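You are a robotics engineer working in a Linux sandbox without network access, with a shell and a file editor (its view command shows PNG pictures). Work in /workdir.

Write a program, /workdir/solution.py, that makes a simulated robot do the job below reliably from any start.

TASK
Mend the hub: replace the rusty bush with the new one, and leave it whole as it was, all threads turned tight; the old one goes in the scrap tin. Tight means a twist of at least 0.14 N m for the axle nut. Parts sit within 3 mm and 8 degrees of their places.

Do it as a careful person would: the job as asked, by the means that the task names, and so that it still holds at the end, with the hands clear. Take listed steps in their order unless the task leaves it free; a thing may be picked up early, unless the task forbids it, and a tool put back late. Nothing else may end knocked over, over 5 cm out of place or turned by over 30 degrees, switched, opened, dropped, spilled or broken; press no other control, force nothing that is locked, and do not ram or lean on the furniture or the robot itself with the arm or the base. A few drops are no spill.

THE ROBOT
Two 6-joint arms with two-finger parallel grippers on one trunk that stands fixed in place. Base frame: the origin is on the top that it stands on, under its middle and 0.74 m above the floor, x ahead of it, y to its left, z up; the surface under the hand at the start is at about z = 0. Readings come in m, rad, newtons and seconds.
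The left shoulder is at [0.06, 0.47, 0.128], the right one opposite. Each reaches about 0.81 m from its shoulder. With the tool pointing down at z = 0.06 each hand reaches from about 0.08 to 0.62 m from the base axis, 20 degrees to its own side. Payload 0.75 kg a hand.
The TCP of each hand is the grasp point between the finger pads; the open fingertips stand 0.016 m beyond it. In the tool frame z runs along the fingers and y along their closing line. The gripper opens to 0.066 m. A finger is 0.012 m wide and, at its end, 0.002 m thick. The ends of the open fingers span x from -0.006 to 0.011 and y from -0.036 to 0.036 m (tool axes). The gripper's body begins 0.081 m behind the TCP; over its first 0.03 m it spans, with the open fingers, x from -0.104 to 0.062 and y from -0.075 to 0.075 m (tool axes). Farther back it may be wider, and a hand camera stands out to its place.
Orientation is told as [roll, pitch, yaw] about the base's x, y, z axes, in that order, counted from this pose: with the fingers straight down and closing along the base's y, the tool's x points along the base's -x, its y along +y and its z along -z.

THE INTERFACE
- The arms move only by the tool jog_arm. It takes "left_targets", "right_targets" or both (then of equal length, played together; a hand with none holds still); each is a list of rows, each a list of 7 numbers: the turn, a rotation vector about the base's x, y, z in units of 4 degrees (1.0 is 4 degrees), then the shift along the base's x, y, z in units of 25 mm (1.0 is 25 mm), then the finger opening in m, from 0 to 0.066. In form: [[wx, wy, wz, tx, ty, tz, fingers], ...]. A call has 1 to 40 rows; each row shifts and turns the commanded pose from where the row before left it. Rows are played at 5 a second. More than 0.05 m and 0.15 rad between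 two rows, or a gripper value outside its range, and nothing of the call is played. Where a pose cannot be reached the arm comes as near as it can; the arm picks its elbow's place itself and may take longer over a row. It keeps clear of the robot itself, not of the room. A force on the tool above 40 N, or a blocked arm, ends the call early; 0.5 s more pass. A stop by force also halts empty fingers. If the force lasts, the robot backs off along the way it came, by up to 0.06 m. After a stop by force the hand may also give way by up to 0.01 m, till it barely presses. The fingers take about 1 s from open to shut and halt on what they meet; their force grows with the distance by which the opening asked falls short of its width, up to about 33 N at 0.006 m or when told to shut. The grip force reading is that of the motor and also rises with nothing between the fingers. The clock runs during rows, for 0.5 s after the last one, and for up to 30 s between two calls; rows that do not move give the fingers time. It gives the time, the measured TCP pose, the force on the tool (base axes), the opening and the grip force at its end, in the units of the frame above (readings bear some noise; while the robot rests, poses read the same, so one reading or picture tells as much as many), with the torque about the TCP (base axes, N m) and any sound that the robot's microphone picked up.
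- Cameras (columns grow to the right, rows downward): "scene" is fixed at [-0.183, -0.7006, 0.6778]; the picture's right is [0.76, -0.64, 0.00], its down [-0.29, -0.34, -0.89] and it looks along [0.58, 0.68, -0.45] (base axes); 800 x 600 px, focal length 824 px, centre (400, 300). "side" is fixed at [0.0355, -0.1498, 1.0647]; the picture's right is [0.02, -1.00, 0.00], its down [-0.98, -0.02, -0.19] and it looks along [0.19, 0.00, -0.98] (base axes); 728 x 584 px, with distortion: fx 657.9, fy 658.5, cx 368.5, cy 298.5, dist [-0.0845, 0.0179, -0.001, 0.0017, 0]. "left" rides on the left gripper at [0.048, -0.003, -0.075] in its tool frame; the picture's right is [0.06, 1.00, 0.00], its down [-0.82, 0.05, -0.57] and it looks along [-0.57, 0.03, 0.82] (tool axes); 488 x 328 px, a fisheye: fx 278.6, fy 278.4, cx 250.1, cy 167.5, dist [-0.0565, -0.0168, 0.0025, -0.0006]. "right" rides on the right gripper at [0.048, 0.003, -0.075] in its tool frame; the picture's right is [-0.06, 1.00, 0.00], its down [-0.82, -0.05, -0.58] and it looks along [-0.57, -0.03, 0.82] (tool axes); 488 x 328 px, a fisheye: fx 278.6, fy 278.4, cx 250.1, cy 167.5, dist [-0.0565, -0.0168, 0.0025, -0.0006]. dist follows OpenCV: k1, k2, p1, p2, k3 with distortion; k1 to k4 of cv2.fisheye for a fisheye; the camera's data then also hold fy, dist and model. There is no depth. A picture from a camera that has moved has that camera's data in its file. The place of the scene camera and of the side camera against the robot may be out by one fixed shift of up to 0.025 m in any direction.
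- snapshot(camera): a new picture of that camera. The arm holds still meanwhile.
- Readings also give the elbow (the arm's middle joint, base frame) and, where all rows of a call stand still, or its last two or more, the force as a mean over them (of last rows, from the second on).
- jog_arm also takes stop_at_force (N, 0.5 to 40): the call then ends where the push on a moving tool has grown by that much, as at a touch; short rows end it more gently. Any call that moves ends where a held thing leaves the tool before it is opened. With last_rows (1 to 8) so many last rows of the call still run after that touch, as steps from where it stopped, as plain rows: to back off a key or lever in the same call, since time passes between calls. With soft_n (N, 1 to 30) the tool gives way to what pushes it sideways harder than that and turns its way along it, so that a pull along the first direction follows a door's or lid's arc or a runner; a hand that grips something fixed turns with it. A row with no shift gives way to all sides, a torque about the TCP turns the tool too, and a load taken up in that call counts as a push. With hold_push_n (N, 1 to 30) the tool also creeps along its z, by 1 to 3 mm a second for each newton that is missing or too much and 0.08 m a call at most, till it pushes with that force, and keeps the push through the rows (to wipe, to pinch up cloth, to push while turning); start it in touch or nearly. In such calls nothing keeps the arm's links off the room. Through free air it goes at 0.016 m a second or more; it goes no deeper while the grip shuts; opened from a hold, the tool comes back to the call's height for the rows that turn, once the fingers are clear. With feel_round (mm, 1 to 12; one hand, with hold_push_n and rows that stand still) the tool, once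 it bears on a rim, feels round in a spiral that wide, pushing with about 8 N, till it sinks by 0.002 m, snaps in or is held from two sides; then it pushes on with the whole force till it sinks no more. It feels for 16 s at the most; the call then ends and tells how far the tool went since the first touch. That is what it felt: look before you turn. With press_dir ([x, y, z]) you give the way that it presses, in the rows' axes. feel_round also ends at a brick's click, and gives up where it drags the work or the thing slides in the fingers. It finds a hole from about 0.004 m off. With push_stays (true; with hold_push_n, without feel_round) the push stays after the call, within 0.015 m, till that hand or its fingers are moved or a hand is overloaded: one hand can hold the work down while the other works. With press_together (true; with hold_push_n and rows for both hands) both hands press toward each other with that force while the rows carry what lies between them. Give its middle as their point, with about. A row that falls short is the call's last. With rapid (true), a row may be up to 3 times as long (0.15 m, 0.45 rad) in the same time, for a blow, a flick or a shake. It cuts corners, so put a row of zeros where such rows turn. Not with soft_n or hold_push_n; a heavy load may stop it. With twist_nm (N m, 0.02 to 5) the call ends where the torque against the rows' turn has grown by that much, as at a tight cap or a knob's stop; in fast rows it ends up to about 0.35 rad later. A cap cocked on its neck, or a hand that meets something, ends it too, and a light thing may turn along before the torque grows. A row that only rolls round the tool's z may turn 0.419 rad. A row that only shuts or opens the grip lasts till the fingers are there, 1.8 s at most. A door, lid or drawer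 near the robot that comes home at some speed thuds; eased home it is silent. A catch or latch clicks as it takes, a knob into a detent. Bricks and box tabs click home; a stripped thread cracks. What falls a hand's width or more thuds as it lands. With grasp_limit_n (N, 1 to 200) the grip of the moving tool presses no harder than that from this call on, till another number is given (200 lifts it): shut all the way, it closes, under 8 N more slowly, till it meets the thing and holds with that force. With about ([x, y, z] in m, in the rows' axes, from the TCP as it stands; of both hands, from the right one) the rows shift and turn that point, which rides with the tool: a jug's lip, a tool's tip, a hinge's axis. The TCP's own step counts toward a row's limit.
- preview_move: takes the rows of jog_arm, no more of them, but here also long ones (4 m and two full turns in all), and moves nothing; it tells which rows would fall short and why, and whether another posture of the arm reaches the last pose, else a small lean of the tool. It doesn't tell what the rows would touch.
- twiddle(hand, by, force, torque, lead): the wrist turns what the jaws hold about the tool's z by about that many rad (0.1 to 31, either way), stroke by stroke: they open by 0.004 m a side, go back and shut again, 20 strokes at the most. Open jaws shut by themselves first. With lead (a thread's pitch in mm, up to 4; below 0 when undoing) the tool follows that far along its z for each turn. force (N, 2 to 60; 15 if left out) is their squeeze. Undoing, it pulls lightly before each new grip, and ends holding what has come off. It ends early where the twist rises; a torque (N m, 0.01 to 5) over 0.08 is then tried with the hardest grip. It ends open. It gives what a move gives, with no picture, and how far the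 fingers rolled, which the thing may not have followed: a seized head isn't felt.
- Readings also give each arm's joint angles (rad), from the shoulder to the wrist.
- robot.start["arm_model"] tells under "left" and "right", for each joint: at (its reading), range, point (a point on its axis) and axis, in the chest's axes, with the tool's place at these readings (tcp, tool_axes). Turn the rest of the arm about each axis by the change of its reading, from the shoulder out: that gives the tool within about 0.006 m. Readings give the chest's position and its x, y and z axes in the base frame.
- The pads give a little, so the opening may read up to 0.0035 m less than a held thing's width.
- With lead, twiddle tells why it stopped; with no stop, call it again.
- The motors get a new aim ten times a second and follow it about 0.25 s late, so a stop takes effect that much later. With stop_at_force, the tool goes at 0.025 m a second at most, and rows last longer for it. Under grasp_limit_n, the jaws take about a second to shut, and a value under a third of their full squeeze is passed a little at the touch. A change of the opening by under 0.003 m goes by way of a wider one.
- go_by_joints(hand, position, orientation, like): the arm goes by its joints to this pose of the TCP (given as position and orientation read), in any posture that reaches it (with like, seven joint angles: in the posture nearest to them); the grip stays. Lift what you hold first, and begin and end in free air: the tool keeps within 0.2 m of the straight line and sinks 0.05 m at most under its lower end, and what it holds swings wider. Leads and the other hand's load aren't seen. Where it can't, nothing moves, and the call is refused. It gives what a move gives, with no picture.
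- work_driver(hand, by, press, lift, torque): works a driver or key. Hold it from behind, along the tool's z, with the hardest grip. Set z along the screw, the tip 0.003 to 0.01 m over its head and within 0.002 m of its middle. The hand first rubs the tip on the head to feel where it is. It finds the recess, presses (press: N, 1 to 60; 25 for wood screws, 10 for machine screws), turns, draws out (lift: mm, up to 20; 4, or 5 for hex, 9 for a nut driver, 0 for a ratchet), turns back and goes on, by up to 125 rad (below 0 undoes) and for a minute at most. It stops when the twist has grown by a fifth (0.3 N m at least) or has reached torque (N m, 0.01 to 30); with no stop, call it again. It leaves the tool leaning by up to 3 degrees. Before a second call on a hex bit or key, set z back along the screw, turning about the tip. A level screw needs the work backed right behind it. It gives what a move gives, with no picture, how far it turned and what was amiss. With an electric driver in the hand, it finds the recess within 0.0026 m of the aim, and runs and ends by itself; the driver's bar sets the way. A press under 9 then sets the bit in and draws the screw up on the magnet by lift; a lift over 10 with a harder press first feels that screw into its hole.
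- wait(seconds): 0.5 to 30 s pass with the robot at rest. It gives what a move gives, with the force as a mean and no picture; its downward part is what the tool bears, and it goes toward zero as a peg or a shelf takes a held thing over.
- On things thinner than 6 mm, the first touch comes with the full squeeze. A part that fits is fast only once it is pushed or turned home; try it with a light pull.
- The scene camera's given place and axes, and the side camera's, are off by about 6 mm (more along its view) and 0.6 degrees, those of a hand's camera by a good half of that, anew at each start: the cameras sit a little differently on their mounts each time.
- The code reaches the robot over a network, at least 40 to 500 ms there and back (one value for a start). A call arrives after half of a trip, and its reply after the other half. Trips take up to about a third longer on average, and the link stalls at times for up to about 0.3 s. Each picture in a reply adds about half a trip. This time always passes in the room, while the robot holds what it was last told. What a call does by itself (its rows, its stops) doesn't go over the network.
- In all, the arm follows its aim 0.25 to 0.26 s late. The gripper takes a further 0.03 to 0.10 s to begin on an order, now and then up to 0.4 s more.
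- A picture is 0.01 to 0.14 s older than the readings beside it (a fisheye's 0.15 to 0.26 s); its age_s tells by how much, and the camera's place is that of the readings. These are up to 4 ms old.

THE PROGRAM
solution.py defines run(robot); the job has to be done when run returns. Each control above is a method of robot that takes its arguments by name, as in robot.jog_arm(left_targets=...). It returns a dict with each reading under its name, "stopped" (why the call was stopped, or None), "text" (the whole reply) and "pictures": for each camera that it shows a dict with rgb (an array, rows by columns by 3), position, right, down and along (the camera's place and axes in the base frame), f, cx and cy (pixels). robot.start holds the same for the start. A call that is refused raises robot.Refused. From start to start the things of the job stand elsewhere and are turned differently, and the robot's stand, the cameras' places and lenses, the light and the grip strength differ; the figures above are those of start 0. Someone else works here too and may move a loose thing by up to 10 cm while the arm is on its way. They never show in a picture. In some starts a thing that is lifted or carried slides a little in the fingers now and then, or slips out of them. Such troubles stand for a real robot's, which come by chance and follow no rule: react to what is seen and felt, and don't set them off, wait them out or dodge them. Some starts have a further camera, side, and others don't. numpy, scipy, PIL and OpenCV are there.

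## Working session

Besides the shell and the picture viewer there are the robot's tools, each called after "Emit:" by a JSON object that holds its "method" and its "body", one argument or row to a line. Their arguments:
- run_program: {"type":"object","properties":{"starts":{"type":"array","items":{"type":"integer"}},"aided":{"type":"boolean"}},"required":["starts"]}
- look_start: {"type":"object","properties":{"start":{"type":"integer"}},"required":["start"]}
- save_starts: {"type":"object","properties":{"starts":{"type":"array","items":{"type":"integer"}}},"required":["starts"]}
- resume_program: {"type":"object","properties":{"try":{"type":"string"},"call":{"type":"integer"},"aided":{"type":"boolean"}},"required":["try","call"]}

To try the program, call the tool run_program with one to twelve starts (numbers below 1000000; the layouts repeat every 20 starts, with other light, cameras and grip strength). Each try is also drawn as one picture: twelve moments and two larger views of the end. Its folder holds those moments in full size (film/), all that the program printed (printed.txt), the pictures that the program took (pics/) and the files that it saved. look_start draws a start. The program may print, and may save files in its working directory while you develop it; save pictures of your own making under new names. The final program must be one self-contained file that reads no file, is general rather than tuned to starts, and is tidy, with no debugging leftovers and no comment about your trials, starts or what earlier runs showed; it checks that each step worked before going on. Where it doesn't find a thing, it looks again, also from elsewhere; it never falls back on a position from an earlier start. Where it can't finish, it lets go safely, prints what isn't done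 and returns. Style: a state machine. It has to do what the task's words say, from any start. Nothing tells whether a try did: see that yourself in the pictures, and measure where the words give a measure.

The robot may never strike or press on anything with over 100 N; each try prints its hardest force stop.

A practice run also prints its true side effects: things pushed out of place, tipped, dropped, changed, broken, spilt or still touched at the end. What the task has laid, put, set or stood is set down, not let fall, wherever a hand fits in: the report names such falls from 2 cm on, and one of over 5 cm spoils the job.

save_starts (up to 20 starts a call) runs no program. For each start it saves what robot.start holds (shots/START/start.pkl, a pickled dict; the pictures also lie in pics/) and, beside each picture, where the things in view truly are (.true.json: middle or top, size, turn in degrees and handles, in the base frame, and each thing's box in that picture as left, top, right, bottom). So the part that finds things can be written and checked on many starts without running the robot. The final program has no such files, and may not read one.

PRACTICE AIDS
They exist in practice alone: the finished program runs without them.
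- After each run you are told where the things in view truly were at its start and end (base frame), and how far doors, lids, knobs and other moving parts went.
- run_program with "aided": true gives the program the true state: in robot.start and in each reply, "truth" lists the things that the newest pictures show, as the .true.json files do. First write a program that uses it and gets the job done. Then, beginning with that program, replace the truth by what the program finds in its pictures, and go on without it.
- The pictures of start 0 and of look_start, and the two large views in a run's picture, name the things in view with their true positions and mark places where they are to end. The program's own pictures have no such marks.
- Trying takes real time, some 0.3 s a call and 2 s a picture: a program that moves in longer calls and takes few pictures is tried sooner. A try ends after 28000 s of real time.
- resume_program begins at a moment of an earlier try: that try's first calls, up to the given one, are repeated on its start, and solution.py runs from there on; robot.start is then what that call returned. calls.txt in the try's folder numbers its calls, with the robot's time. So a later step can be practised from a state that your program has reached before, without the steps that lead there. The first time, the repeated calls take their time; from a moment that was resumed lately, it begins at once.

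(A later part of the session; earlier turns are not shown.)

Emit:
{"method": "run_program", "body": {
  "starts": [121,122,123,124,125,126,127,128,129,130,131,136]
}}

```text
start 121: the program ran to its end; ended at 880 s after 448 calls; force stops 0; side effects: none; picture: runs/044_start121/film.png
truly, at the start (base frame, m): rear wheel hub middle [0.335, 0.011, 0.083], turned -115.0 degrees; bush middle [0.306, 0.148, 0.024], turned -128.0 degrees; gold sprocket middle [0.335, 0.011, 0.105], turned -115.0 degrees; axle spacer middle [0.335, 0.011, 0.132], turned -115.0 degrees; axle nut middle [0.335, 0.011, 0.144], turned -115.0 degrees; tin top [0.268, 0.287, 0.016], turned 1.0 degrees; scrap tin middle [0.268, 0.287, 0.027], turned 1.0 degrees; grey job board middle [0.337, 0.047, 0.01], turned -93.0 degrees; orange t-shirt middle [0.458, 0.448, 0.044], its own corners (two of the hem, then the upper outer ends) [[0.552, 0.456, 0.003], [0.448, 0.429, 0.002], [0.539, 0.576, 0.012], [0.527, 0.388, 0.001]], the middle of its top edge [0.348, 0.479, 0.005], 12% lying open; rear hub leaflet middle [0.612, 0.017, 0.133], turned -90.0 degrees
truly, at the end (base frame, m): rear wheel hub middle [0.336, 0.011, 0.083], turned -115.0 degrees; bush middle [0.322, 0.045, 0.09], turned -122.0 degrees; gold sprocket middle [0.336, 0.01, 0.105], turned -115.0 degrees; axle spacer middle [0.336, 0.011, 0.132], turned 112.0 degrees; axle nut middle [0.336, 0.011, 0.144], turned 95.0 degrees; rusty bush middle [0.272, 0.283, 0.028], turned -99.0 degrees; tin top [0.269, 0.286, 0.016], turned 1.0 degrees; scrap tin middle [0.269, 0.286, 0.027], turned 1.0 degrees; brake pad carton middle [0.285, -0.48, 0.011], turned -90.0 degrees; spark plug carton middle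 [0.215, -0.48, 0.012], turned -90.0 degrees; fork seal carton middle [0.368, -0.48, 0.01], turned -90.0 degrees; orange t-shirt middle [0.458, 0.448, 0.044], its own corners (two of the hem, then the upper outer ends) [[0.552, 0.456, 0.003], [0.448, 0.429, 0.002], [0.539, 0.576, 0.012], [0.527, 0.388, 0.001]], the middle of its top edge [0.348, 0.479, 0.005], 12% lying open; green flat box left back ear middle [0.264, -0.589, 0.002], turned to 0.0 degrees (shut 90.0, open 0.0); green flat box left lid wing middle [0.368, -0.599, 0.002], turned to 0.0 degrees (shut 90.0, open 0.0); green flat box left side middle [0.159, -0.589, 0.002], turned to 0.0 degrees (shut 90.0, open 0.0); green flat box left front ear middle [0.051, -0.589, 0.002], turned to -0.0 degrees (shut 90.0, open 0.0)
truly, parts that move: green flat box left back ear turns from 90 (shut) to 0 (open) degrees: 0 at the start, 0 to 0 on the way, 0 at the end; green flat box left lid wing turns from 90 (shut) to 0 (open) degrees: 0 at the start, 0 to 0 on the way, 0 at the end; green flat box left side turns from 90 (shut) to 0 (open) degrees: 0 at the start, 0 to 0 on the way, 0 at the end; green flat box left front ear turns from 90 (shut) to 0 (open) degrees: -0 at the start, -0 to -0 on the way, -0 at the end; green flat box back wall turns from 90 (shut) to 0 (open) degrees: -0 at the start, -0 to -0 on the way, -0 at the end

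start 122: the program ran to its end; ended at 862 s after 422 calls; force stops 0; side effects: none; picture: runs/044_start122/film.png
truly, at the start (base frame, m): rear wheel hub middle [0.316, -0.032, 0.083], turned -115.0 degrees; bush middle [0.221, 0.218, 0.024], turned 121.0 degrees; gold sprocket middle [0.316, -0.032, 0.105], turned -115.0 degrees; axle spacer middle [0.316, -0.032, 0.132], turned -115.0 degrees; axle nut middle [0.316, -0.032, 0.144], turned -115.0 degrees; tin top [0.322, 0.268, 0.016], turned 47.0 degrees; scrap tin middle [0.322, 0.268, 0.027], turned 47.0 degrees; grey job board middle [0.33, 0.045, 0.01], turned -90.0 degrees; rear hub leaflet middle [0.592, 0.017, 0.133], turned -86.0 degrees; orange t-shirt middle [0.458, 0.448, 0.044], its own corners (two of the hem, then the upper outer ends) [[0.552, 0.456, 0.003], [0.448, 0.429, 0.002], [0.539, 0.576, 0.012], [0.527, 0.388, 0.001]], the middle of its top edge [0.348, 0.479, 0.005], 12% lying open
truly, at the end (base frame, m): rear wheel hub middle [0.316, -0.032, 0.083], turned -115.0 degrees; bush middle [0.329, -0.067, 0.09], turned -115.0 degrees; bush middle [0.351, -0.02, 0.09], turned -115.0 degrees; bush middle [0.304, 0.003, 0.09], turned 115.0 degrees; bush middle [0.281, -0.045, 0.09], turned -115.0 degrees; gold sprocket middle [0.316, -0.033, 0.105], turned -115.0 degrees; axle spacer middle [0.316, -0.033, 0.132], turned -126.0 degrees; axle nut middle [0.316, -0.032, 0.144], turned -10.0 degrees; rusty bush middle [0.318, 0.268, 0.028], turned -90.0 degrees; tin top [0.322, 0.268, 0.016], turned 47.0 degrees; brake pad carton middle [0.285, -0.48, 0.011], turned -90.0 degrees; spark plug carton middle [0.215, -0.48, 0.012], turned -90.0 degrees; fork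 seal carton middle [0.368, -0.48, 0.01], turned -90.0 degrees; orange t-shirt middle [0.458, 0.448, 0.044], its own corners (two of the hem, then the upper outer ends) [[0.552, 0.456, 0.003], [0.448, 0.429, 0.002], [0.539, 0.576, 0.012], [0.527, 0.388, 0.001]], the middle of its top edge [0.348, 0.479, 0.005], 12% lying open; scrap tin middle [0.322, 0.268, 0.027], turned 47.0 degrees; green flat box left back ear middle [0.264, -0.589, 0.002], turned to 0.0 degrees (shut 90.0, open 0.0)
truly, parts that move: green flat box left back ear turns from 90 (shut) to 0 (open) degrees: 0 at the start, 0 to 0 on the way, 0 at the end; green flat box left lid wing turns from 90 (shut) to 0 (open) degrees: 0 at the start, 0 to 0 on the way, 0 at the end; green flat box left side turns from 90 (shut) to 0 (open) degrees: 0 at the start, 0 to 0 on the way, 0 at the end; green flat box back wall turns from 90 (shut) to 0 (open) degrees: -0 at the start, -0 to -0 on the way, -0 at the end; green flat box lid turns from 90 (shut) to 0 (open) degrees: 0 at the start, 0 to 0 on the way, 0 at the end

start 123: the program ran to its end; ended at 1037 s after 470 calls; force stops 0; side effects: none; picture: runs/044_start123/film.png
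truly, at the start (base frame, m): rear wheel hub middle [0.325, -0.046, 0.083], turned -46.0 degrees; bush middle [0.236, 0.108, 0.024], turned -149.0 degrees; gold sprocket middle [0.325, -0.046, 0.105], turned -46.0 degrees; axle spacer middle [0.325, -0.046, 0.132], turned -46.0 degrees; axle nut middle [0.325, -0.046, 0.144], turned -46.0 degrees; tin top [0.365, 0.191, 0.016], turned -135.0 degrees; scrap tin middle [0.365, 0.191, 0.027], turned -135.0 degrees; grey job board middle [0.33, 0.045, 0.01], turned -90.0 degrees; rear hub leaflet middle [0.598, 0.04, 0.133], turned -95.0 degrees
truly, at the end (base frame, m): rear wheel hub middle [0.325, -0.046, 0.083], turned -46.0 degrees; bush middle [0.362, -0.047, 0.09], turned -46.0 degrees; bush middle [0.326, -0.009, 0.09], turned -46.0 degrees; bush middle [0.288, -0.045, 0.09], turned 67.0 degrees; bush middle [0.324, -0.083, 0.09], turned -46.0 degrees; gold sprocket middle [0.325, -0.046, 0.105], turned -46.0 degrees; axle spacer middle [0.325, -0.045, 0.132], turned -47.0 degrees; axle nut middle [0.325, -0.046, 0.144], turned 83.0 degrees; rusty bush middle [0.367, 0.188, 0.028], turned -51.0 degrees; tin top [0.365, 0.191, 0.016], turned -135.0 degrees; brake pad carton middle [0.285, -0.48, 0.011], turned -90.0 degrees; spark plug carton middle [0.215, -0.48, 0.012], turned -90.0 degrees; orange t-shirt middle [0.458, 0.447, 0.044], its own corners (two of the hem, then the upper outer ends) [[0.552, 0.455, 0.003], [0.448, 0.429, 0.002], [0.539, 0.576, 0.012], [0.527, 0.388, 0.001]], the middle of its top edge [0.348, 0.479, 0.005], 12% lying open; fork seal carton middle [0.368, -0.48, 0.01], turned -90.0 degrees; green flat box left back ear middle [0.264, -0.59, 0.002], turned to 0.0 degrees (shut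 90.0, open 0.0); scrap tin middle [0.365, 0.191, 0.027], turned -135.0 degrees
truly, parts that move: green flat box left back ear turns from 90 (shut) to 0 (open) degrees: 0 at the start, 0 to 0 on the way, 0 at the end; green flat box left lid wing turns from 90 (shut) to 0 (open) degrees: 0 at the start, 0 to 0 on the way, 0 at the end; green flat box left side turns from 90 (shut) to 0 (open) degrees: 0 at the start, 0 to 0 on the way, 0 at the end; green flat box back wall turns from 90 (shut) to 0 (open) degrees: -0 at the start, -0 to -0 on the way, -0 at the end; green flat box lid turns from 90 (shut) to 0 (open) degrees: 0 at the start, 0 to 0 on the way, 0 at the end; green flat box lid flap turns from 90 (shut) to 0 (open) degrees: 0 at the start, 0 to 0 on the way, 0 at the end; green flat box left front ear turns from 90 (shut) to 0 (open) degrees: -0 at the start, -0 to -0 on the way, -0 at the end
[264] fit_sprocket: the sprocket is held the wrong way for its seat

start 124: the program ran to its end; ended at 902 s after 467 calls; force stops 0; side effects: none; picture: runs/044_start124/film.png
truly, at the start (base frame, m): rear wheel hub middle [0.354, 0.014, 0.083], turned -99.0 degrees; bush middle [0.376, -0.016, 0.09], turned -99.0 degrees; bush middle [0.172, 0.112, 0.012], turned -66.0 degrees; bush middle [0.324, -0.008, 0.09], turned -99.0 degrees; gold sprocket middle [0.354, 0.014, 0.105], turned -99.0 degrees; axle spacer middle [0.354, 0.014, 0.132], turned -99.0 degrees; axle nut middle [0.354, 0.014, 0.144], turned -99.0 degrees; tin top [0.32, 0.168, 0.016], turned -7.0 degrees; scrap tin middle [0.32, 0.168, 0.027], turned -7.0 degrees; grey job board middle [0.33, 0.045, 0.01], turned -90.0 degrees; rear hub leaflet middle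 [0.594, -0.057, 0.133], turned -90.0 degrees
truly, at the end (base frame, m): rear wheel hub middle [0.354, 0.014, 0.083], turned -99.0 degrees; bush middle [0.376, -0.016, 0.09], turned -99.0 degrees; bush middle [0.324, -0.008, 0.09], turned -99.0 degrees; gold sprocket middle [0.355, 0.014, 0.105], turned -98.0 degrees; axle spacer middle [0.354, 0.014, 0.132], turned -98.0 degrees; axle nut middle [0.354, 0.014, 0.144], turned -165.0 degrees; rusty bush middle [0.314, 0.168, 0.028], turned -86.0 degrees; tin top [0.32, 0.168, 0.016], turned -7.0 degrees; brake pad carton middle [0.285, -0.48, 0.011], turned -90.0 degrees; spark plug carton middle [0.215, -0.48, 0.012], turned -90.0 degrees; fork seal carton middle [0.368, -0.48, 0.01], turned -90.0 degrees; orange t-shirt middle [0.458, 0.447, 0.044], its own corners (two of the hem, then the upper outer ends) [[0.552, 0.455, 0.003], [0.448, 0.429, 0.002], [0.539, 0.576, 0.012], [0.527, 0.388, 0.001]], the middle of its top edge [0.348, 0.479, 0.005], 12% lying open; green flat box left back ear middle [0.264, -0.59, 0.002], turned to 0.0 degrees (shut 90.0, open 0.0); green flat box left lid wing middle [0.368, -0.6, 0.002], turned to 0.0 degrees (shut 90.0, open 0.0); green flat box left side middle [0.158, -0.589, 0.002], turned to 0.0 degrees (shut 90.0, open 0.0); scrap tin middle [0.32, 0.168, 0.027], turned -7.0 degrees
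truly, parts that move: green flat box left back ear turns from 90 (shut) to 0 (open) degrees: 0 at the start, 0 to 0 on the way, 0 at the end; green flat box left lid wing turns from 90 (shut) to 0 (open) degrees: 0 at the start, 0 to 0 on the way, 0 at the end; green flat box left side turns from 90 (shut) to 0 (open) degrees: 0 at the start, 0 to 0 on the way, 0 at the end; green flat box lid turns from 90 (shut) to 0 (open) degrees: 0 at the start, 0 to 0 on the way, 0 at the end; green flat box back wall turns from 90 (shut) to 0 (open) degrees: -0 at the start, -0 to -0 on the way, -0 at the end

start 125: the program ran to its end; ended at 936 s after 472 calls; force stops 0; side effects: none; picture: runs/044_start125/film.png
truly, at the start (base frame, m): rear wheel hub middle [0.341, -0.02, 0.083], turned -75.0 degrees; bush middle [0.211, -0.053, 0.024], turned -110.0 degrees; gold sprocket middle [0.341, -0.02, 0.105], turned -75.0 degrees; axle spacer middle [0.341, -0.02, 0.132], turned -75.0 degrees; axle nut middle [0.341, -0.02, 0.144], turned -75.0 degrees; tin top [0.368, 0.2, 0.016], turned -88.0 degrees; scrap tin middle [0.368, 0.2, 0.027], turned -88.0 degrees; grey job board middle [0.343, 0.014, 0.01], turned -88.0 degrees; rear hub leaflet middle [0.607, 0.046, 0.133], turned -92.0 degrees
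truly, at the end (base frame, m): rear wheel hub middle [0.342, -0.02, 0.083], turned -75.0 degrees; bush middle [0.309, -0.002, 0.09], turned -64.0 degrees; bush middle [0.324, -0.052, 0.09], turned -75.0 degrees; gold sprocket middle [0.342, -0.02, 0.105], turned -74.0 degrees; axle spacer middle [0.341, -0.02, 0.132], turned 145.0 degrees; axle nut middle [0.342, -0.02, 0.144], turned 106.0 degrees; rusty bush middle [0.37, 0.199, 0.028], turned -62.0 degrees; tin top [0.368, 0.2, 0.016], turned -88.0 degrees; brake pad carton middle [0.285, -0.48, 0.011], turned -90.0 degrees; spark plug carton middle [0.215, -0.48, 0.012], turned -90.0 degrees; fork seal carton middle [0.368, -0.48, 0.01], turned -90.0 degrees; orange t-shirt middle [0.458, 0.447, 0.044], its own corners (two of the hem, then the upper outer ends) [[0.552, 0.455, 0.003], [0.448, 0.429, 0.002], [0.539, 0.576, 0.012], [0.527, 0.388, 0.001]], the middle of its top edge [0.348, 0.479, 0.005], 12% lying open; green flat box left back ear middle [0.264, -0.59, 0.002], turned to 0.0 degrees (shut 90.0, open 0.0); scrap tin middle [0.368, 0.2, 0.027], turned -88.0 degrees; green flat box left side middle [0.158, -0.589, 0.002], turned to 0.0 degrees (shut 90.0, open 0.0); green flat box left lid wing middle [0.368, -0.6, 0.002], turned to 0.0 degrees (shut 90.0, open 0.0)
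truly, parts that move: green flat box left back ear turns from 90 (shut) to 0 (open) degrees: 0 at the start, 0 to 0 on the way, 0 at the end; green flat box left lid wing turns from 90 (shut) to 0 (open) degrees: 0 at the start, 0 to 0 on the way, 0 at the end; green flat box left side turns from 90 (shut) to 0 (open) degrees: 0 at the start, 0 to 0 on the way, 0 at the end; green flat box left front ear turns from 90 (shut) to 0 (open) degrees: -0 at the start, -0 to -0 on the way, -0 at the end; green flat box back wall turns from 90 (shut) to 0 (open) degrees: -0 at the start, -0 to -0 on the way, -0 at the end

start 126: the program ran to its end; ended at 895 s after 449 calls; force stops 1, the hardest at 40 N; side effects: none; picture: runs/044_start126/film.png
truly, at the start (base frame, m): rear wheel hub middle [0.3, 0.013, 0.083], turned -82.0 degrees; bush middle [0.285, 0.267, 0.024], turned -51.0 degrees; gold sprocket middle [0.3, 0.013, 0.105], turned -82.0 degrees; axle spacer middle [0.3, 0.013, 0.132], turned -82.0 degrees; axle nut middle [0.3, 0.013, 0.144], turned -82.0 degrees; tin top [0.176, 0.196, 0.013], turned -7.0 degrees; brake pad carton middle [0.285, -0.48, 0.011], turned -90.0 degrees; scrap tin middle [0.175, 0.196, 0.023], turned -7.0 degrees; fork seal carton middle [0.368, -0.48, 0.01], turned -90.0 degrees; spark plug carton middle [0.215, -0.48, 0.012], turned -90.0 degrees; grey job board middle [0.338, 0.031, 0.01], turned -89.0 degrees; green flat box left back ear middle [0.264, -0.59, 0.002], turned to 0.0 degrees (shut 90.0, open 0.0); green flat box left lid wing middle [0.368, -0.6, 0.002], turned to 0.0 degrees (shut 90.0, open 0.0); green flat box left side middle [0.158, -0.589, 0.002], turned to 0.0 degrees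 (shut 90.0, open 0.0); rear hub leaflet middle [0.592, 0.03, 0.133], turned -90.0 degrees; orange t-shirt middle [0.458, 0.447, 0.044], its own corners (two of the hem, then the upper outer ends) [[0.552, 0.455, 0.003], [0.448, 0.429, 0.002], [0.539, 0.576, 0.012], [0.527, 0.388, 0.001]], the middle of its top edge [0.348, 0.479, 0.005], 12% lying open
truly, at the end (base frame, m): rear wheel hub middle [0.3, 0.013, 0.083], turned -82.0 degrees; bush middle [0.271, 0.035, 0.09], turned -72.0 degrees; gold sprocket middle [0.3, 0.012, 0.105], turned -82.0 degrees; axle spacer middle [0.3, 0.013, 0.132], turned -84.0 degrees; axle nut middle [0.3, 0.013, 0.144], turned 150.0 degrees; rusty bush middle [0.138, 0.185, 0.021], turned -92.0 degrees; tin top [0.152, 0.187, 0.01], turned 1.0 degrees; brake pad carton middle [0.285, -0.48, 0.011], turned -90.0 degrees; orange t-shirt middle [0.458, 0.447, 0.044], its own corners (two of the hem, then the upper outer ends) [[0.552, 0.455, 0.003], [0.448, 0.429, 0.002], [0.539, 0.576, 0.012], [0.527, 0.388, 0.001]], the middle of its top edge [0.348, 0.479, 0.005], 12% lying open; spark plug carton middle [0.215, -0.48, 0.012], turned -90.0 degrees; fork seal carton middle [0.368, -0.48, 0.01], turned -90.0 degrees; green flat box left back ear middle [0.264, -0.59, 0.002], turned to 0.0 degrees (shut 90.0, open 0.0); green flat box left lid wing middle [0.368, -0.6, 0.002], turned to 0.0 degrees (shut 90.0, open 0.0); green flat box left side middle [0.158, -0.589, 0.002], turned to 0.0 degrees (shut 90.0, open 0.0); scrap tin middle [0.151, 0.187, 0.021], turned 1.0 degrees; green flat box left front ear middle [0.051, -0.589, 0.002], turned to -0.0 degrees (shut 90.0, open 0.0)
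truly, parts that move: green flat box left back ear turns from 90 (shut) to 0 (open) degrees: 0 at the start, 0 to 0 on the way, 0 at the end; green flat box left lid wing turns from 90 (shut) to 0 (open) degrees: 0 at the start, 0 to 0 on the way, 0 at the end; green flat box left side turns from 90 (shut) to 0 (open) degrees: 0 at the start, 0 to 0 on the way, 0 at the end; green flat box back wall turns from 90 (shut) to 0 (open) degrees: -0 at the start, -0 to -0 on the way, -0 at the end; green flat box lid turns from 90 (shut) to 0 (open) degrees: 0 at the start, 0 to 0 on the way, 0 at the end; green flat box left front ear turns from 90 (shut) to 0 (open) degrees: -0 at the start, -0 to -0 on the way, -0 at the end

start 127: the program ran to its end; ended at 954 s after 454 calls; force stops 0; side effects: none; picture: runs/044_start127/film.png
truly, at the start (base frame, m): rear wheel hub middle [0.356, 0.051, 0.083], turned -110.0 degrees; bush middle [0.171, 0.182, 0.013], turned 91.0 degrees; gold sprocket middle [0.356, 0.051, 0.105], turned -110.0 degrees; axle spacer middle [0.356, 0.051, 0.132], turned -110.0 degrees; axle nut middle [0.356, 0.051, 0.144], turned -110.0 degrees; tin top [0.358, 0.241, 0.016], turned -109.0 degrees; brake pad carton middle [0.285, -0.43, 0.011], turned -90.0 degrees; fork seal carton middle [0.368, -0.43, 0.01], turned -90.0 degrees; scrap tin middle [0.358, 0.241, 0.027], turned -109.0 degrees; spark plug carton middle [0.215, -0.43, 0.012], turned -90.0 degrees; green flat box left back ear middle [0.264, -0.54, 0.002], turned to 0.0 degrees (shut 90.0, open 0.0); green flat box left lid wing middle [0.368, -0.55, 0.002], turned to 0.0 degrees (shut 90.0, open 0.0); grey job board middle [0.34, 0.1, 0.01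], turned -90.0 degrees; green flat box left side middle [0.158, -0.539, 0.002], turned to 0.0 degrees (shut 90.0, open 0.0); green flat box back wall middle [0.264, -0.66, 0.002], turned to -0.0 degrees (shut 90.0, open 0.0); green flat box lid middle [0.365, -0.66, 0.002], turned to 0.0 degrees (shut 90.0, open 0.0)
truly, at the end (base frame, m): rear wheel hub middle [0.357, 0.05, 0.083], turned -110.0 degrees; bush middle [0.342, 0.083, 0.09], turned 2.0 degrees; gold sprocket middle [0.357, 0.05, 0.105], turned -112.0 degrees; axle spacer middle [0.357, 0.05, 0.132], turned -113.0 degrees; axle nut middle [0.357, 0.05, 0.144], turned 32.0 degrees; rusty bush middle [0.355, 0.235, 0.028], turned -97.0 degrees; tin top [0.358, 0.24, 0.016], turned -109.0 degrees; brake pad carton middle [0.285, -0.43, 0.011], turned -90.0 degrees; spark plug carton middle [0.215, -0.43, 0.012], turned -90.0 degrees; fork seal carton middle [0.368, -0.43, 0.01], turned -90.0 degrees; orange t-shirt middle [0.458, 0.497, 0.042], its own corners (two of the hem, then the upper outer ends) [[0.552, 0.505, 0.003], [0.448, 0.479, 0.002], [0.539, 0.626, 0.012], [0.527, 0.438, 0.001]], the middle of its top edge [0.348, 0.529, 0.005], 12% lying open; scrap tin middle [0.358, 0.24, 0.027], turned -109.0 degrees; green flat box left back ear middle [0.264, -0.54, 0.002], turned to 0.0 degrees (shut 90.0, open 0.0); green flat box left lid wing middle [0.368, -0.55, 0.002], turned to 0.0 degrees (shut 90.0, open 0.0); green flat box left side middle [0.158, -0.539, 0.002], turned to 0.0 degrees (shut 90.0, open 0.0); green flat box back wall middle [0.264, -0.66, 0.002], turned to -0.0 degrees (shut 90.0, open 0.0)
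truly, parts that move: green flat box left back ear turns from 90 (shut) to 0 (open) degrees: 0 at the start, 0 to 0 on the way, 0 at the end; green flat box left lid wing turns from 90 (shut) to 0 (open) degrees: 0 at the start, 0 to 0 on the way, 0 at the end; green flat box left side turns from 90 (shut) to 0 (open) degrees: 0 at the start, 0 to 0 on the way, 0 at the end; green flat box back wall turns from 90 (shut) to 0 (open) degrees: -0 at the start, -0 to -0 on the way, -0 at the end; green flat box lid turns from 90 (shut) to 0 (open) degrees: 0 at the start, 0 to 0 on the way, 0 at the end; green flat box lid flap turns from 90 (shut) to 0 (open) degrees: 0 at the start, 0 to 0 on the way, 0 at the end; green flat box front wall turns from 90 (shut) to 0 (open) degrees: -0 at the start, -0 to -0 on the way, -0 at the end

start 128: the program ran to its end; ended at 880 s after 433 calls; force stops 0; side effects: none; picture: runs/044_start128/film.png
truly, at the start (base frame, m): rear wheel hub middle [0.355, -0.09, 0.083], turned -122.0 degrees; bush middle [0.174, 0.105, 0.012], turned -157.0 degrees; gold sprocket middle [0.355, -0.09, 0.105], turned -122.0 degrees; axle spacer middle [0.355, -0.09, 0.132], turned -122.0 degrees; axle nut middle [0.355, -0.09, 0.144], turned -122.0 degrees; tin top [0.381, 0.196, 0.016], turned -91.0 degrees; scrap tin middle [0.381, 0.196, 0.027], turned -91.0 degrees; grey job board middle [0.347, 0.012, 0.01], turned -91.0 degrees; rear hub leaflet middle [0.61, 0.053, 0.133], turned -91.0 degrees
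truly, at the end (base frame, m): rear wheel hub middle [0.355, -0.09, 0.083], turned -122.0 degrees; bush middle [0.363, -0.126, 0.09], turned -122.0 degrees; bush middle [0.391, -0.082, 0.09], turned -122.0 degrees; bush middle [0.346, -0.054, 0.09], turned -141.0 degrees; bush middle [0.319, -0.098, 0.09], turned -122.0 degrees; gold sprocket middle [0.354, -0.09, 0.105], turned -122.0 degrees; axle spacer middle [0.355, -0.09, 0.132], turned -123.0 degrees; axle nut middle [0.355, -0.09, 0.144], turned 35.0 degrees; rusty bush middle [0.387, 0.191, 0.028], turned -99.0 degrees; tin top [0.381, 0.196, 0.016], turned -91.0 degrees; brake pad carton middle [0.285, -0.48, 0.011], turned -90.0 degrees; spark plug carton middle [0.215, -0.48, 0.012], turned -90.0 degrees; fork seal carton middle [0.368, -0.48, 0.01], turned -90.0 degrees; orange t-shirt middle [0.458, 0.447, 0.044], its own corners (two of the hem, then the upper outer ends) [[0.552, 0.455, 0.003], [0.448, 0.429, 0.002], [0.539, 0.576, 0.012], [0.527, 0.388, 0.001]], the middle of its top edge [0.348, 0.479, 0.005], 12% lying open; green flat box left back ear middle [0.264, -0.59, 0.002], turned to 0.0 degrees (shut 90.0, open 0.0); scrap tin middle [0.381, 0.196, 0.027], turned -91.0 degrees
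truly, parts that move: green flat box left back ear turns from 90 (shut) to 0 (open) degrees: 0 at the start, 0 to 0 on the way, 0 at the end; green flat box left lid wing turns from 90 (shut) to 0 (open) degrees: 0 at the start, 0 to 0 on the way, 0 at the end; green flat box left side turns from 90 (shut) to 0 (open) degrees: 0 at the start, 0 to 0 on the way, 0 at the end; green flat box left front ear turns from 90 (shut) to 0 (open) degrees: -0 at the start, -0 to -0 on the way, -0 at the end; green flat box back wall turns from 90 (shut) to 0 (open) degrees: -0 at the start, -0 to -0 on the way, -0 at the end

start 129: the program ran to its end; ended at 854 s after 439 calls; force stops 0; side effects: none; picture: runs/044_start129/film.png
truly, at the start (base frame, m): rear wheel hub middle [0.316, -0.028, 0.083], turned -112.0 degrees; bush middle [0.215, 0.121, 0.024], turned -57.0 degrees; gold sprocket middle [0.316, -0.028, 0.105], turned -112.0 degrees; axle spacer middle [0.316, -0.028, 0.132], turned -112.0 degrees; axle nut middle [0.316, -0.028, 0.144], turned -112.0 degrees; tin top [0.372, 0.189, 0.016], turned -93.0 degrees; scrap tin middle [0.372, 0.189, 0.027], turned -93.0 degrees; grey job board middle [0.332, 0.006, 0.01], turned -93.0 degrees; rear hub leaflet middle [0.611, 0.03, 0.133], turned -89.0 degrees
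truly, at the end (base frame, m): rear wheel hub middle [0.316, -0.028, 0.083], turned -112.0 degrees; bush middle [0.33, -0.062, 0.09], turned -112.0 degrees; bush middle [0.35, -0.013, 0.09], turned -112.0 degrees; bush middle [0.301, 0.006, 0.09], turned -47.0 degrees; bush middle [0.282, -0.042, 0.09], turned -112.0 degrees; gold sprocket middle [0.316, -0.028, 0.105], turned -112.0 degrees; axle spacer middle [0.316, -0.028, 0.132], turned -112.0 degrees; axle nut middle [0.316, -0.028, 0.144], turned -47.0 degrees; rusty bush middle [0.377, 0.187, 0.028], turned -91.0 degrees; tin top [0.373, 0.189, 0.016], turned -93.0 degrees; brake pad carton middle [0.285, -0.48, 0.011], turned -90.0 degrees; orange t-shirt middle [0.458, 0.448, 0.044], its own corners (two of the hem, then the upper outer ends) [[0.552, 0.456, 0.003], [0.448, 0.429, 0.002], [0.539, 0.576, 0.012], [0.527, 0.388, 0.001]], the middle of its top edge [0.348, 0.479, 0.005], 12% lying open; spark plug carton middle [0.215, -0.48, 0.012], turned -90.0 degrees; fork seal carton middle [0.368, -0.48, 0.01], turned -90.0 degrees; green flat box left back ear middle [0.264, -0.589, 0.002], turned to 0.0 degrees (shut 90.0, open 0.0); scrap tin middle [0.373, 0.189, 0.027], turned -93.0 degrees
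truly, parts that move: green flat box left back ear turns from 90 (shut) to 0 (open) degrees: 0 at the start, 0 to 0 on the way, 0 at the end; green flat box left lid wing turns from 90 (shut) to 0 (open) degrees: 0 at the start, 0 to 0 on the way, 0 at the end; green flat box left side turns from 90 (shut) to 0 (open) degrees: 0 at the start, 0 to 0 on the way, 0 at the end; green flat box back wall turns from 90 (shut) to 0 (open) degrees: -0 at the start, -0 to -0 on the way, -0 at the end; green flat box lid turns from 90 (shut) to 0 (open) degrees: 0 at the start, 0 to 0 on the way, 0 at the end; green flat box lid flap turns from 90 (shut) to 0 (open) degrees: 0 at the start, 0 to 0 on the way, 0 at the end

start 130: the program ran to its end; ended at 936 s after 452 calls; force stops 0; side effects: none; picture: runs/044_start130/film.png
truly, at the start (base frame, m): rear wheel hub middle [0.371, 0.008, 0.083], turned -86.0 degrees; bush middle [0.161, 0.229, 0.012], turned 23.0 degrees; gold sprocket middle [0.371, 0.008, 0.105], turned -86.0 degrees; axle spacer middle [0.371, 0.008, 0.132], turned -86.0 degrees; axle nut middle [0.371, 0.008, 0.144], turned -86.0 degrees; tin top [0.189, 0.069, 0.013], turned -90.0 degrees; scrap tin middle [0.187, 0.069, 0.023], turned -90.0 degrees; grey job board middle [0.34, 0.08, 0.01], turned -90.0 degrees; rear hub leaflet middle [0.6, 0.095, 0.133], turned -90.0 degrees; brake pad carton middle [0.285, -0.43, 0.011], turned -90.0 degrees
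truly, at the end (base frame, m): rear wheel hub middle [0.371, 0.008, 0.083], turned -86.0 degrees; bush middle [0.343, 0.032, 0.09], turned 37.0 degrees; gold sprocket middle [0.371, 0.008, 0.104], turned -86.0 degrees; axle spacer middle [0.371, 0.008, 0.132], turned -86.0 degrees; axle nut middle [0.371, 0.008, 0.144], turned 150.0 degrees; rusty bush middle [0.157, 0.071, 0.021], turned -106.0 degrees; tin top [0.163, 0.072, 0.01], turned -90.0 degrees; brake pad carton middle [0.285, -0.43, 0.011], turned -90.0 degrees; spark plug carton middle [0.215, -0.43, 0.012], turned -90.0 degrees; fork seal carton middle [0.368, -0.43, 0.01], turned -90.0 degrees; orange t-shirt middle [0.458, 0.497, 0.044], its own corners (two of the hem, then the upper outer ends) [[0.552, 0.505, 0.003], [0.448, 0.479, 0.002], [0.539, 0.626, 0.012], [0.527, 0.438, 0.001]], the middle of its top edge [0.348, 0.529, 0.005], 12% lying open; green flat box left back ear middle [0.264, -0.54, 0.002], turned to 0.0 degrees (shut 90.0, open 0.0); green flat box left side middle [0.158, -0.539, 0.002], turned to 0.0 degrees (shut 90.0, open 0.0); green flat box left lid wing middle [0.368, -0.55, 0.002], turned to 0.0 degrees (shut 90.0, open 0.0); green flat box back wall middle [0.264, -0.66, 0.002], turned to -0.0 degrees (shut 90.0, open 0.0); green flat box lid middle [0.365, -0.66, 0.002], turned to 0.0 degrees (shut 90.0, open 0.0)
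truly, parts that move: green flat box left back ear turns from 90 (shut) to 0 (open) degrees: 0 at the start, 0 to 0 on the way, 0 at the end; green flat box left lid wing turns from 90 (shut) to 0 (open) degrees: 0 at the start, 0 to 0 on the way, 0 at the end; green flat box left side turns from 90 (shut) to 0 (open) degrees: 0 at the start, 0 to 0 on the way, 0 at the end; green flat box back wall turns from 90 (shut) to 0 (open) degrees: -0 at the start, -0 to -0 on the way, -0 at the end; green flat box lid turns from 90 (shut) to 0 (open) degrees: 0 at the start, 0 to 0 on the way, 0 at the end; green flat box lid flap turns from 90 (shut) to 0 (open) degrees: 0 at the start, 0 to 0 on the way, 0 at the end

start 131: the program ran to its end; ended at 890 s after 458 calls; force stops 0; side effects: none; picture: runs/044_start131/film.png
truly, at the start (base frame, m): rear wheel hub middle [0.337, 0.005, 0.083], turned -94.0 degrees; bush middle [0.214, 0.14, 0.024], turned -87.0 degrees; gold sprocket middle [0.337, 0.005, 0.105], turned -94.0 degrees; axle spacer middle [0.337, 0.005, 0.132], turned -94.0 degrees; axle nut middle [0.337, 0.005, 0.144], turned -94.0 degrees; tin top [0.286, 0.27, 0.016], turned 1.0 degrees; scrap tin middle [0.286, 0.27, 0.027], turned 1.0 degrees; grey job board middle [0.328, 0.026, 0.01], turned -91.0 degrees; rear hub leaflet middle [0.6, 0.051, 0.133], turned -92.0 degrees; orange t-shirt middle [0.458, 0.448, 0.044], its own corners (two of the hem, then the upper outer ends) [[0.552, 0.456, 0.003], [0.448, 0.429, 0.002], [0.539, 0.576, 0.012], [0.527, 0.388, 0.001]], the middle of its top edge [0.348, 0.479, 0.005], 12% lying open
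truly, at the end (base frame, m): rear wheel hub middle [0.337, 0.005, 0.083], turned -94.0 degrees; bush middle [0.313, 0.033, 0.09], turned -79.0 degrees; gold sprocket middle [0.337, 0.006, 0.105], turned -94.0 degrees; axle spacer middle [0.338, 0.005, 0.132], turned 121.0 degrees; axle nut middle [0.337, 0.005, 0.144], turned 115.0 degrees; rusty bush middle [0.284, 0.269, 0.028], turned -79.0 degrees; tin top [0.287, 0.269, 0.016], turned 1.0 degrees; brake pad carton middle [0.285, -0.48, 0.011], turned -90.0 degrees; spark plug carton middle [0.215, -0.48, 0.012], turned -90.0 degrees; scrap tin middle [0.287, 0.269, 0.027], turned 1.0 degrees; fork seal carton middle [0.368, -0.48, 0.01], turned -90.0 degrees; orange t-shirt middle [0.458, 0.448, 0.044], its own corners (two of the hem, then the upper outer ends) [[0.552, 0.456, 0.003], [0.448, 0.429, 0.002], [0.539, 0.576, 0.012], [0.527, 0.388, 0.001]], the middle of its top edge [0.348, 0.479, 0.005], 12% lying open; green flat box left back ear middle [0.264, -0.589, 0.002], turned to 0.0 degrees (shut 90.0, open 0.0); green flat box left side middle [0.159, -0.589, 0.002], turned to 0.0 degrees (shut 90.0, open 0.0); green flat box left lid wing middle [0.368, -0.599, 0.002], turned to 0.0 degrees (shut 90.0, open 0.0); green flat box left front ear middle [0.051, -0.589, 0.002], turned to -0.0 degrees (shut 90.0, open 0.0)
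truly, parts that move: green flat box left back ear turns from 90 (shut) to 0 (open) degrees: 0 at the start, 0 to 0 on the way, 0 at the end; green flat box left lid wing turns from 90 (shut) to 0 (open) degrees: 0 at the start, 0 to 0 on the way, 0 at the end; green flat box left side turns from 90 (shut) to 0 (open) degrees: 0 at the start, 0 to 0 on the way, 0 at the end; green flat box back wall turns from 90 (shut) to 0 (open) degrees: -0 at the start, -0 to -0 on the way, -0 at the end; green flat box lid turns from 90 (shut) to 0 (open) degrees: 0 at the start, 0 to 0 on the way, 0 at the end; green flat box lid flap turns from 90 (shut) to 0 (open) degrees: 0 at the start, 0 to 0 on the way, 0 at the end; green flat box front wall turns from 90 (shut) to 0 (open) degrees: -0 at the start, -0 to -0 on the way, -0 at the end; green flat box left front ear turns from 90 (shut) to 0 (open) degrees: -0 at the start, -0 to -0 on the way, -0 at the end
[132] take_off_spacer: the spacer slipped out

start 136: the program ran to its end; ended at 1042 s after 470 calls; force stops 0; side effects: none; picture: runs/044_start136/film.png
truly, at the start (base frame, m): rear wheel hub middle [0.356, -0.073, 0.083], turned -69.0 degrees; bush middle [0.163, 0.257, 0.013], turned -80.0 degrees; gold sprocket middle [0.356, -0.073, 0.105], turned -69.0 degrees; axle spacer middle [0.356, -0.073, 0.132], turned -69.0 degrees; axle nut middle [0.356, -0.073, 0.144], turned -69.0 degrees; tin top [0.315, 0.235, 0.016], turned 61.0 degrees; grey job board middle [0.33, 0.045, 0.01], turned -90.0 degrees; scrap tin middle [0.315, 0.235, 0.027], turned 61.0 degrees; rear hub leaflet middle [0.599, 0.037, 0.133], turned -85.0 degrees
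truly, at the end (base frame, m): rear wheel hub middle [0.356, -0.073, 0.083], turned -69.0 degrees; bush middle [0.39, -0.088, 0.09], turned -69.0 degrees; bush middle [0.371, -0.039, 0.09], turned -69.0 degrees; bush middle [0.323, -0.059, 0.09], turned -168.0 degrees; bush middle [0.342, -0.107, 0.09], turned -69.0 degrees; gold sprocket middle [0.356, -0.074, 0.105], turned -69.0 degrees; axle spacer middle [0.357, -0.073, 0.132], turned -68.0 degrees; axle nut middle [0.356, -0.073, 0.144], turned 141.0 degrees; rusty bush middle [0.318, 0.231, 0.028], turned -48.0 degrees; tin top [0.315, 0.235, 0.016], turned 61.0 degrees; brake pad carton middle [0.285, -0.48, 0.011], turned -90.0 degrees; spark plug carton middle [0.215, -0.48, 0.012], turned -90.0 degrees; fork seal carton middle [0.368, -0.48, 0.01], turned -90.0 degrees; orange t-shirt middle [0.458, 0.447, 0.044], its own corners (two of the hem, then the upper outer ends) [[0.552, 0.455, 0.003], [0.448, 0.429, 0.002], [0.539, 0.576, 0.012], [0.527, 0.388, 0.001]], the middle of its top edge [0.348, 0.479, 0.005], 12% lying open; scrap tin middle [0.315, 0.235, 0.027], turned 61.0 degrees; green flat box left back ear middle [0.264, -0.59, 0.002], turned to 0.0 degrees (shut 90.0, open 0.0)
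truly, parts that move: green flat box left back ear turns from 90 (shut) to 0 (open) degrees: 0 at the start, 0 to 0 on the way, 0 at the end; green flat box left lid wing turns from 90 (shut) to 0 (open) degrees: 0 at the start, 0 to 0 on the way, 0 at the end; green flat box left side turns from 90 (shut) to 0 (open) degrees: 0 at the start, 0 to 0 on the way, 0 at the end; green flat box left front ear turns from 90 (shut) to 0 (open) degrees: -0 at the start, -0 to -0 on the way, -0 at the end; green flat box back wall turns from 90 (shut) to 0 (open) degrees: -0 at the start, -0 to -0 on the way, -0 at the end; green flat box lid turns from 90 (shut) to 0 (open) degrees: 0 at the start, 0 to 0 on the way, 0 at the end
```

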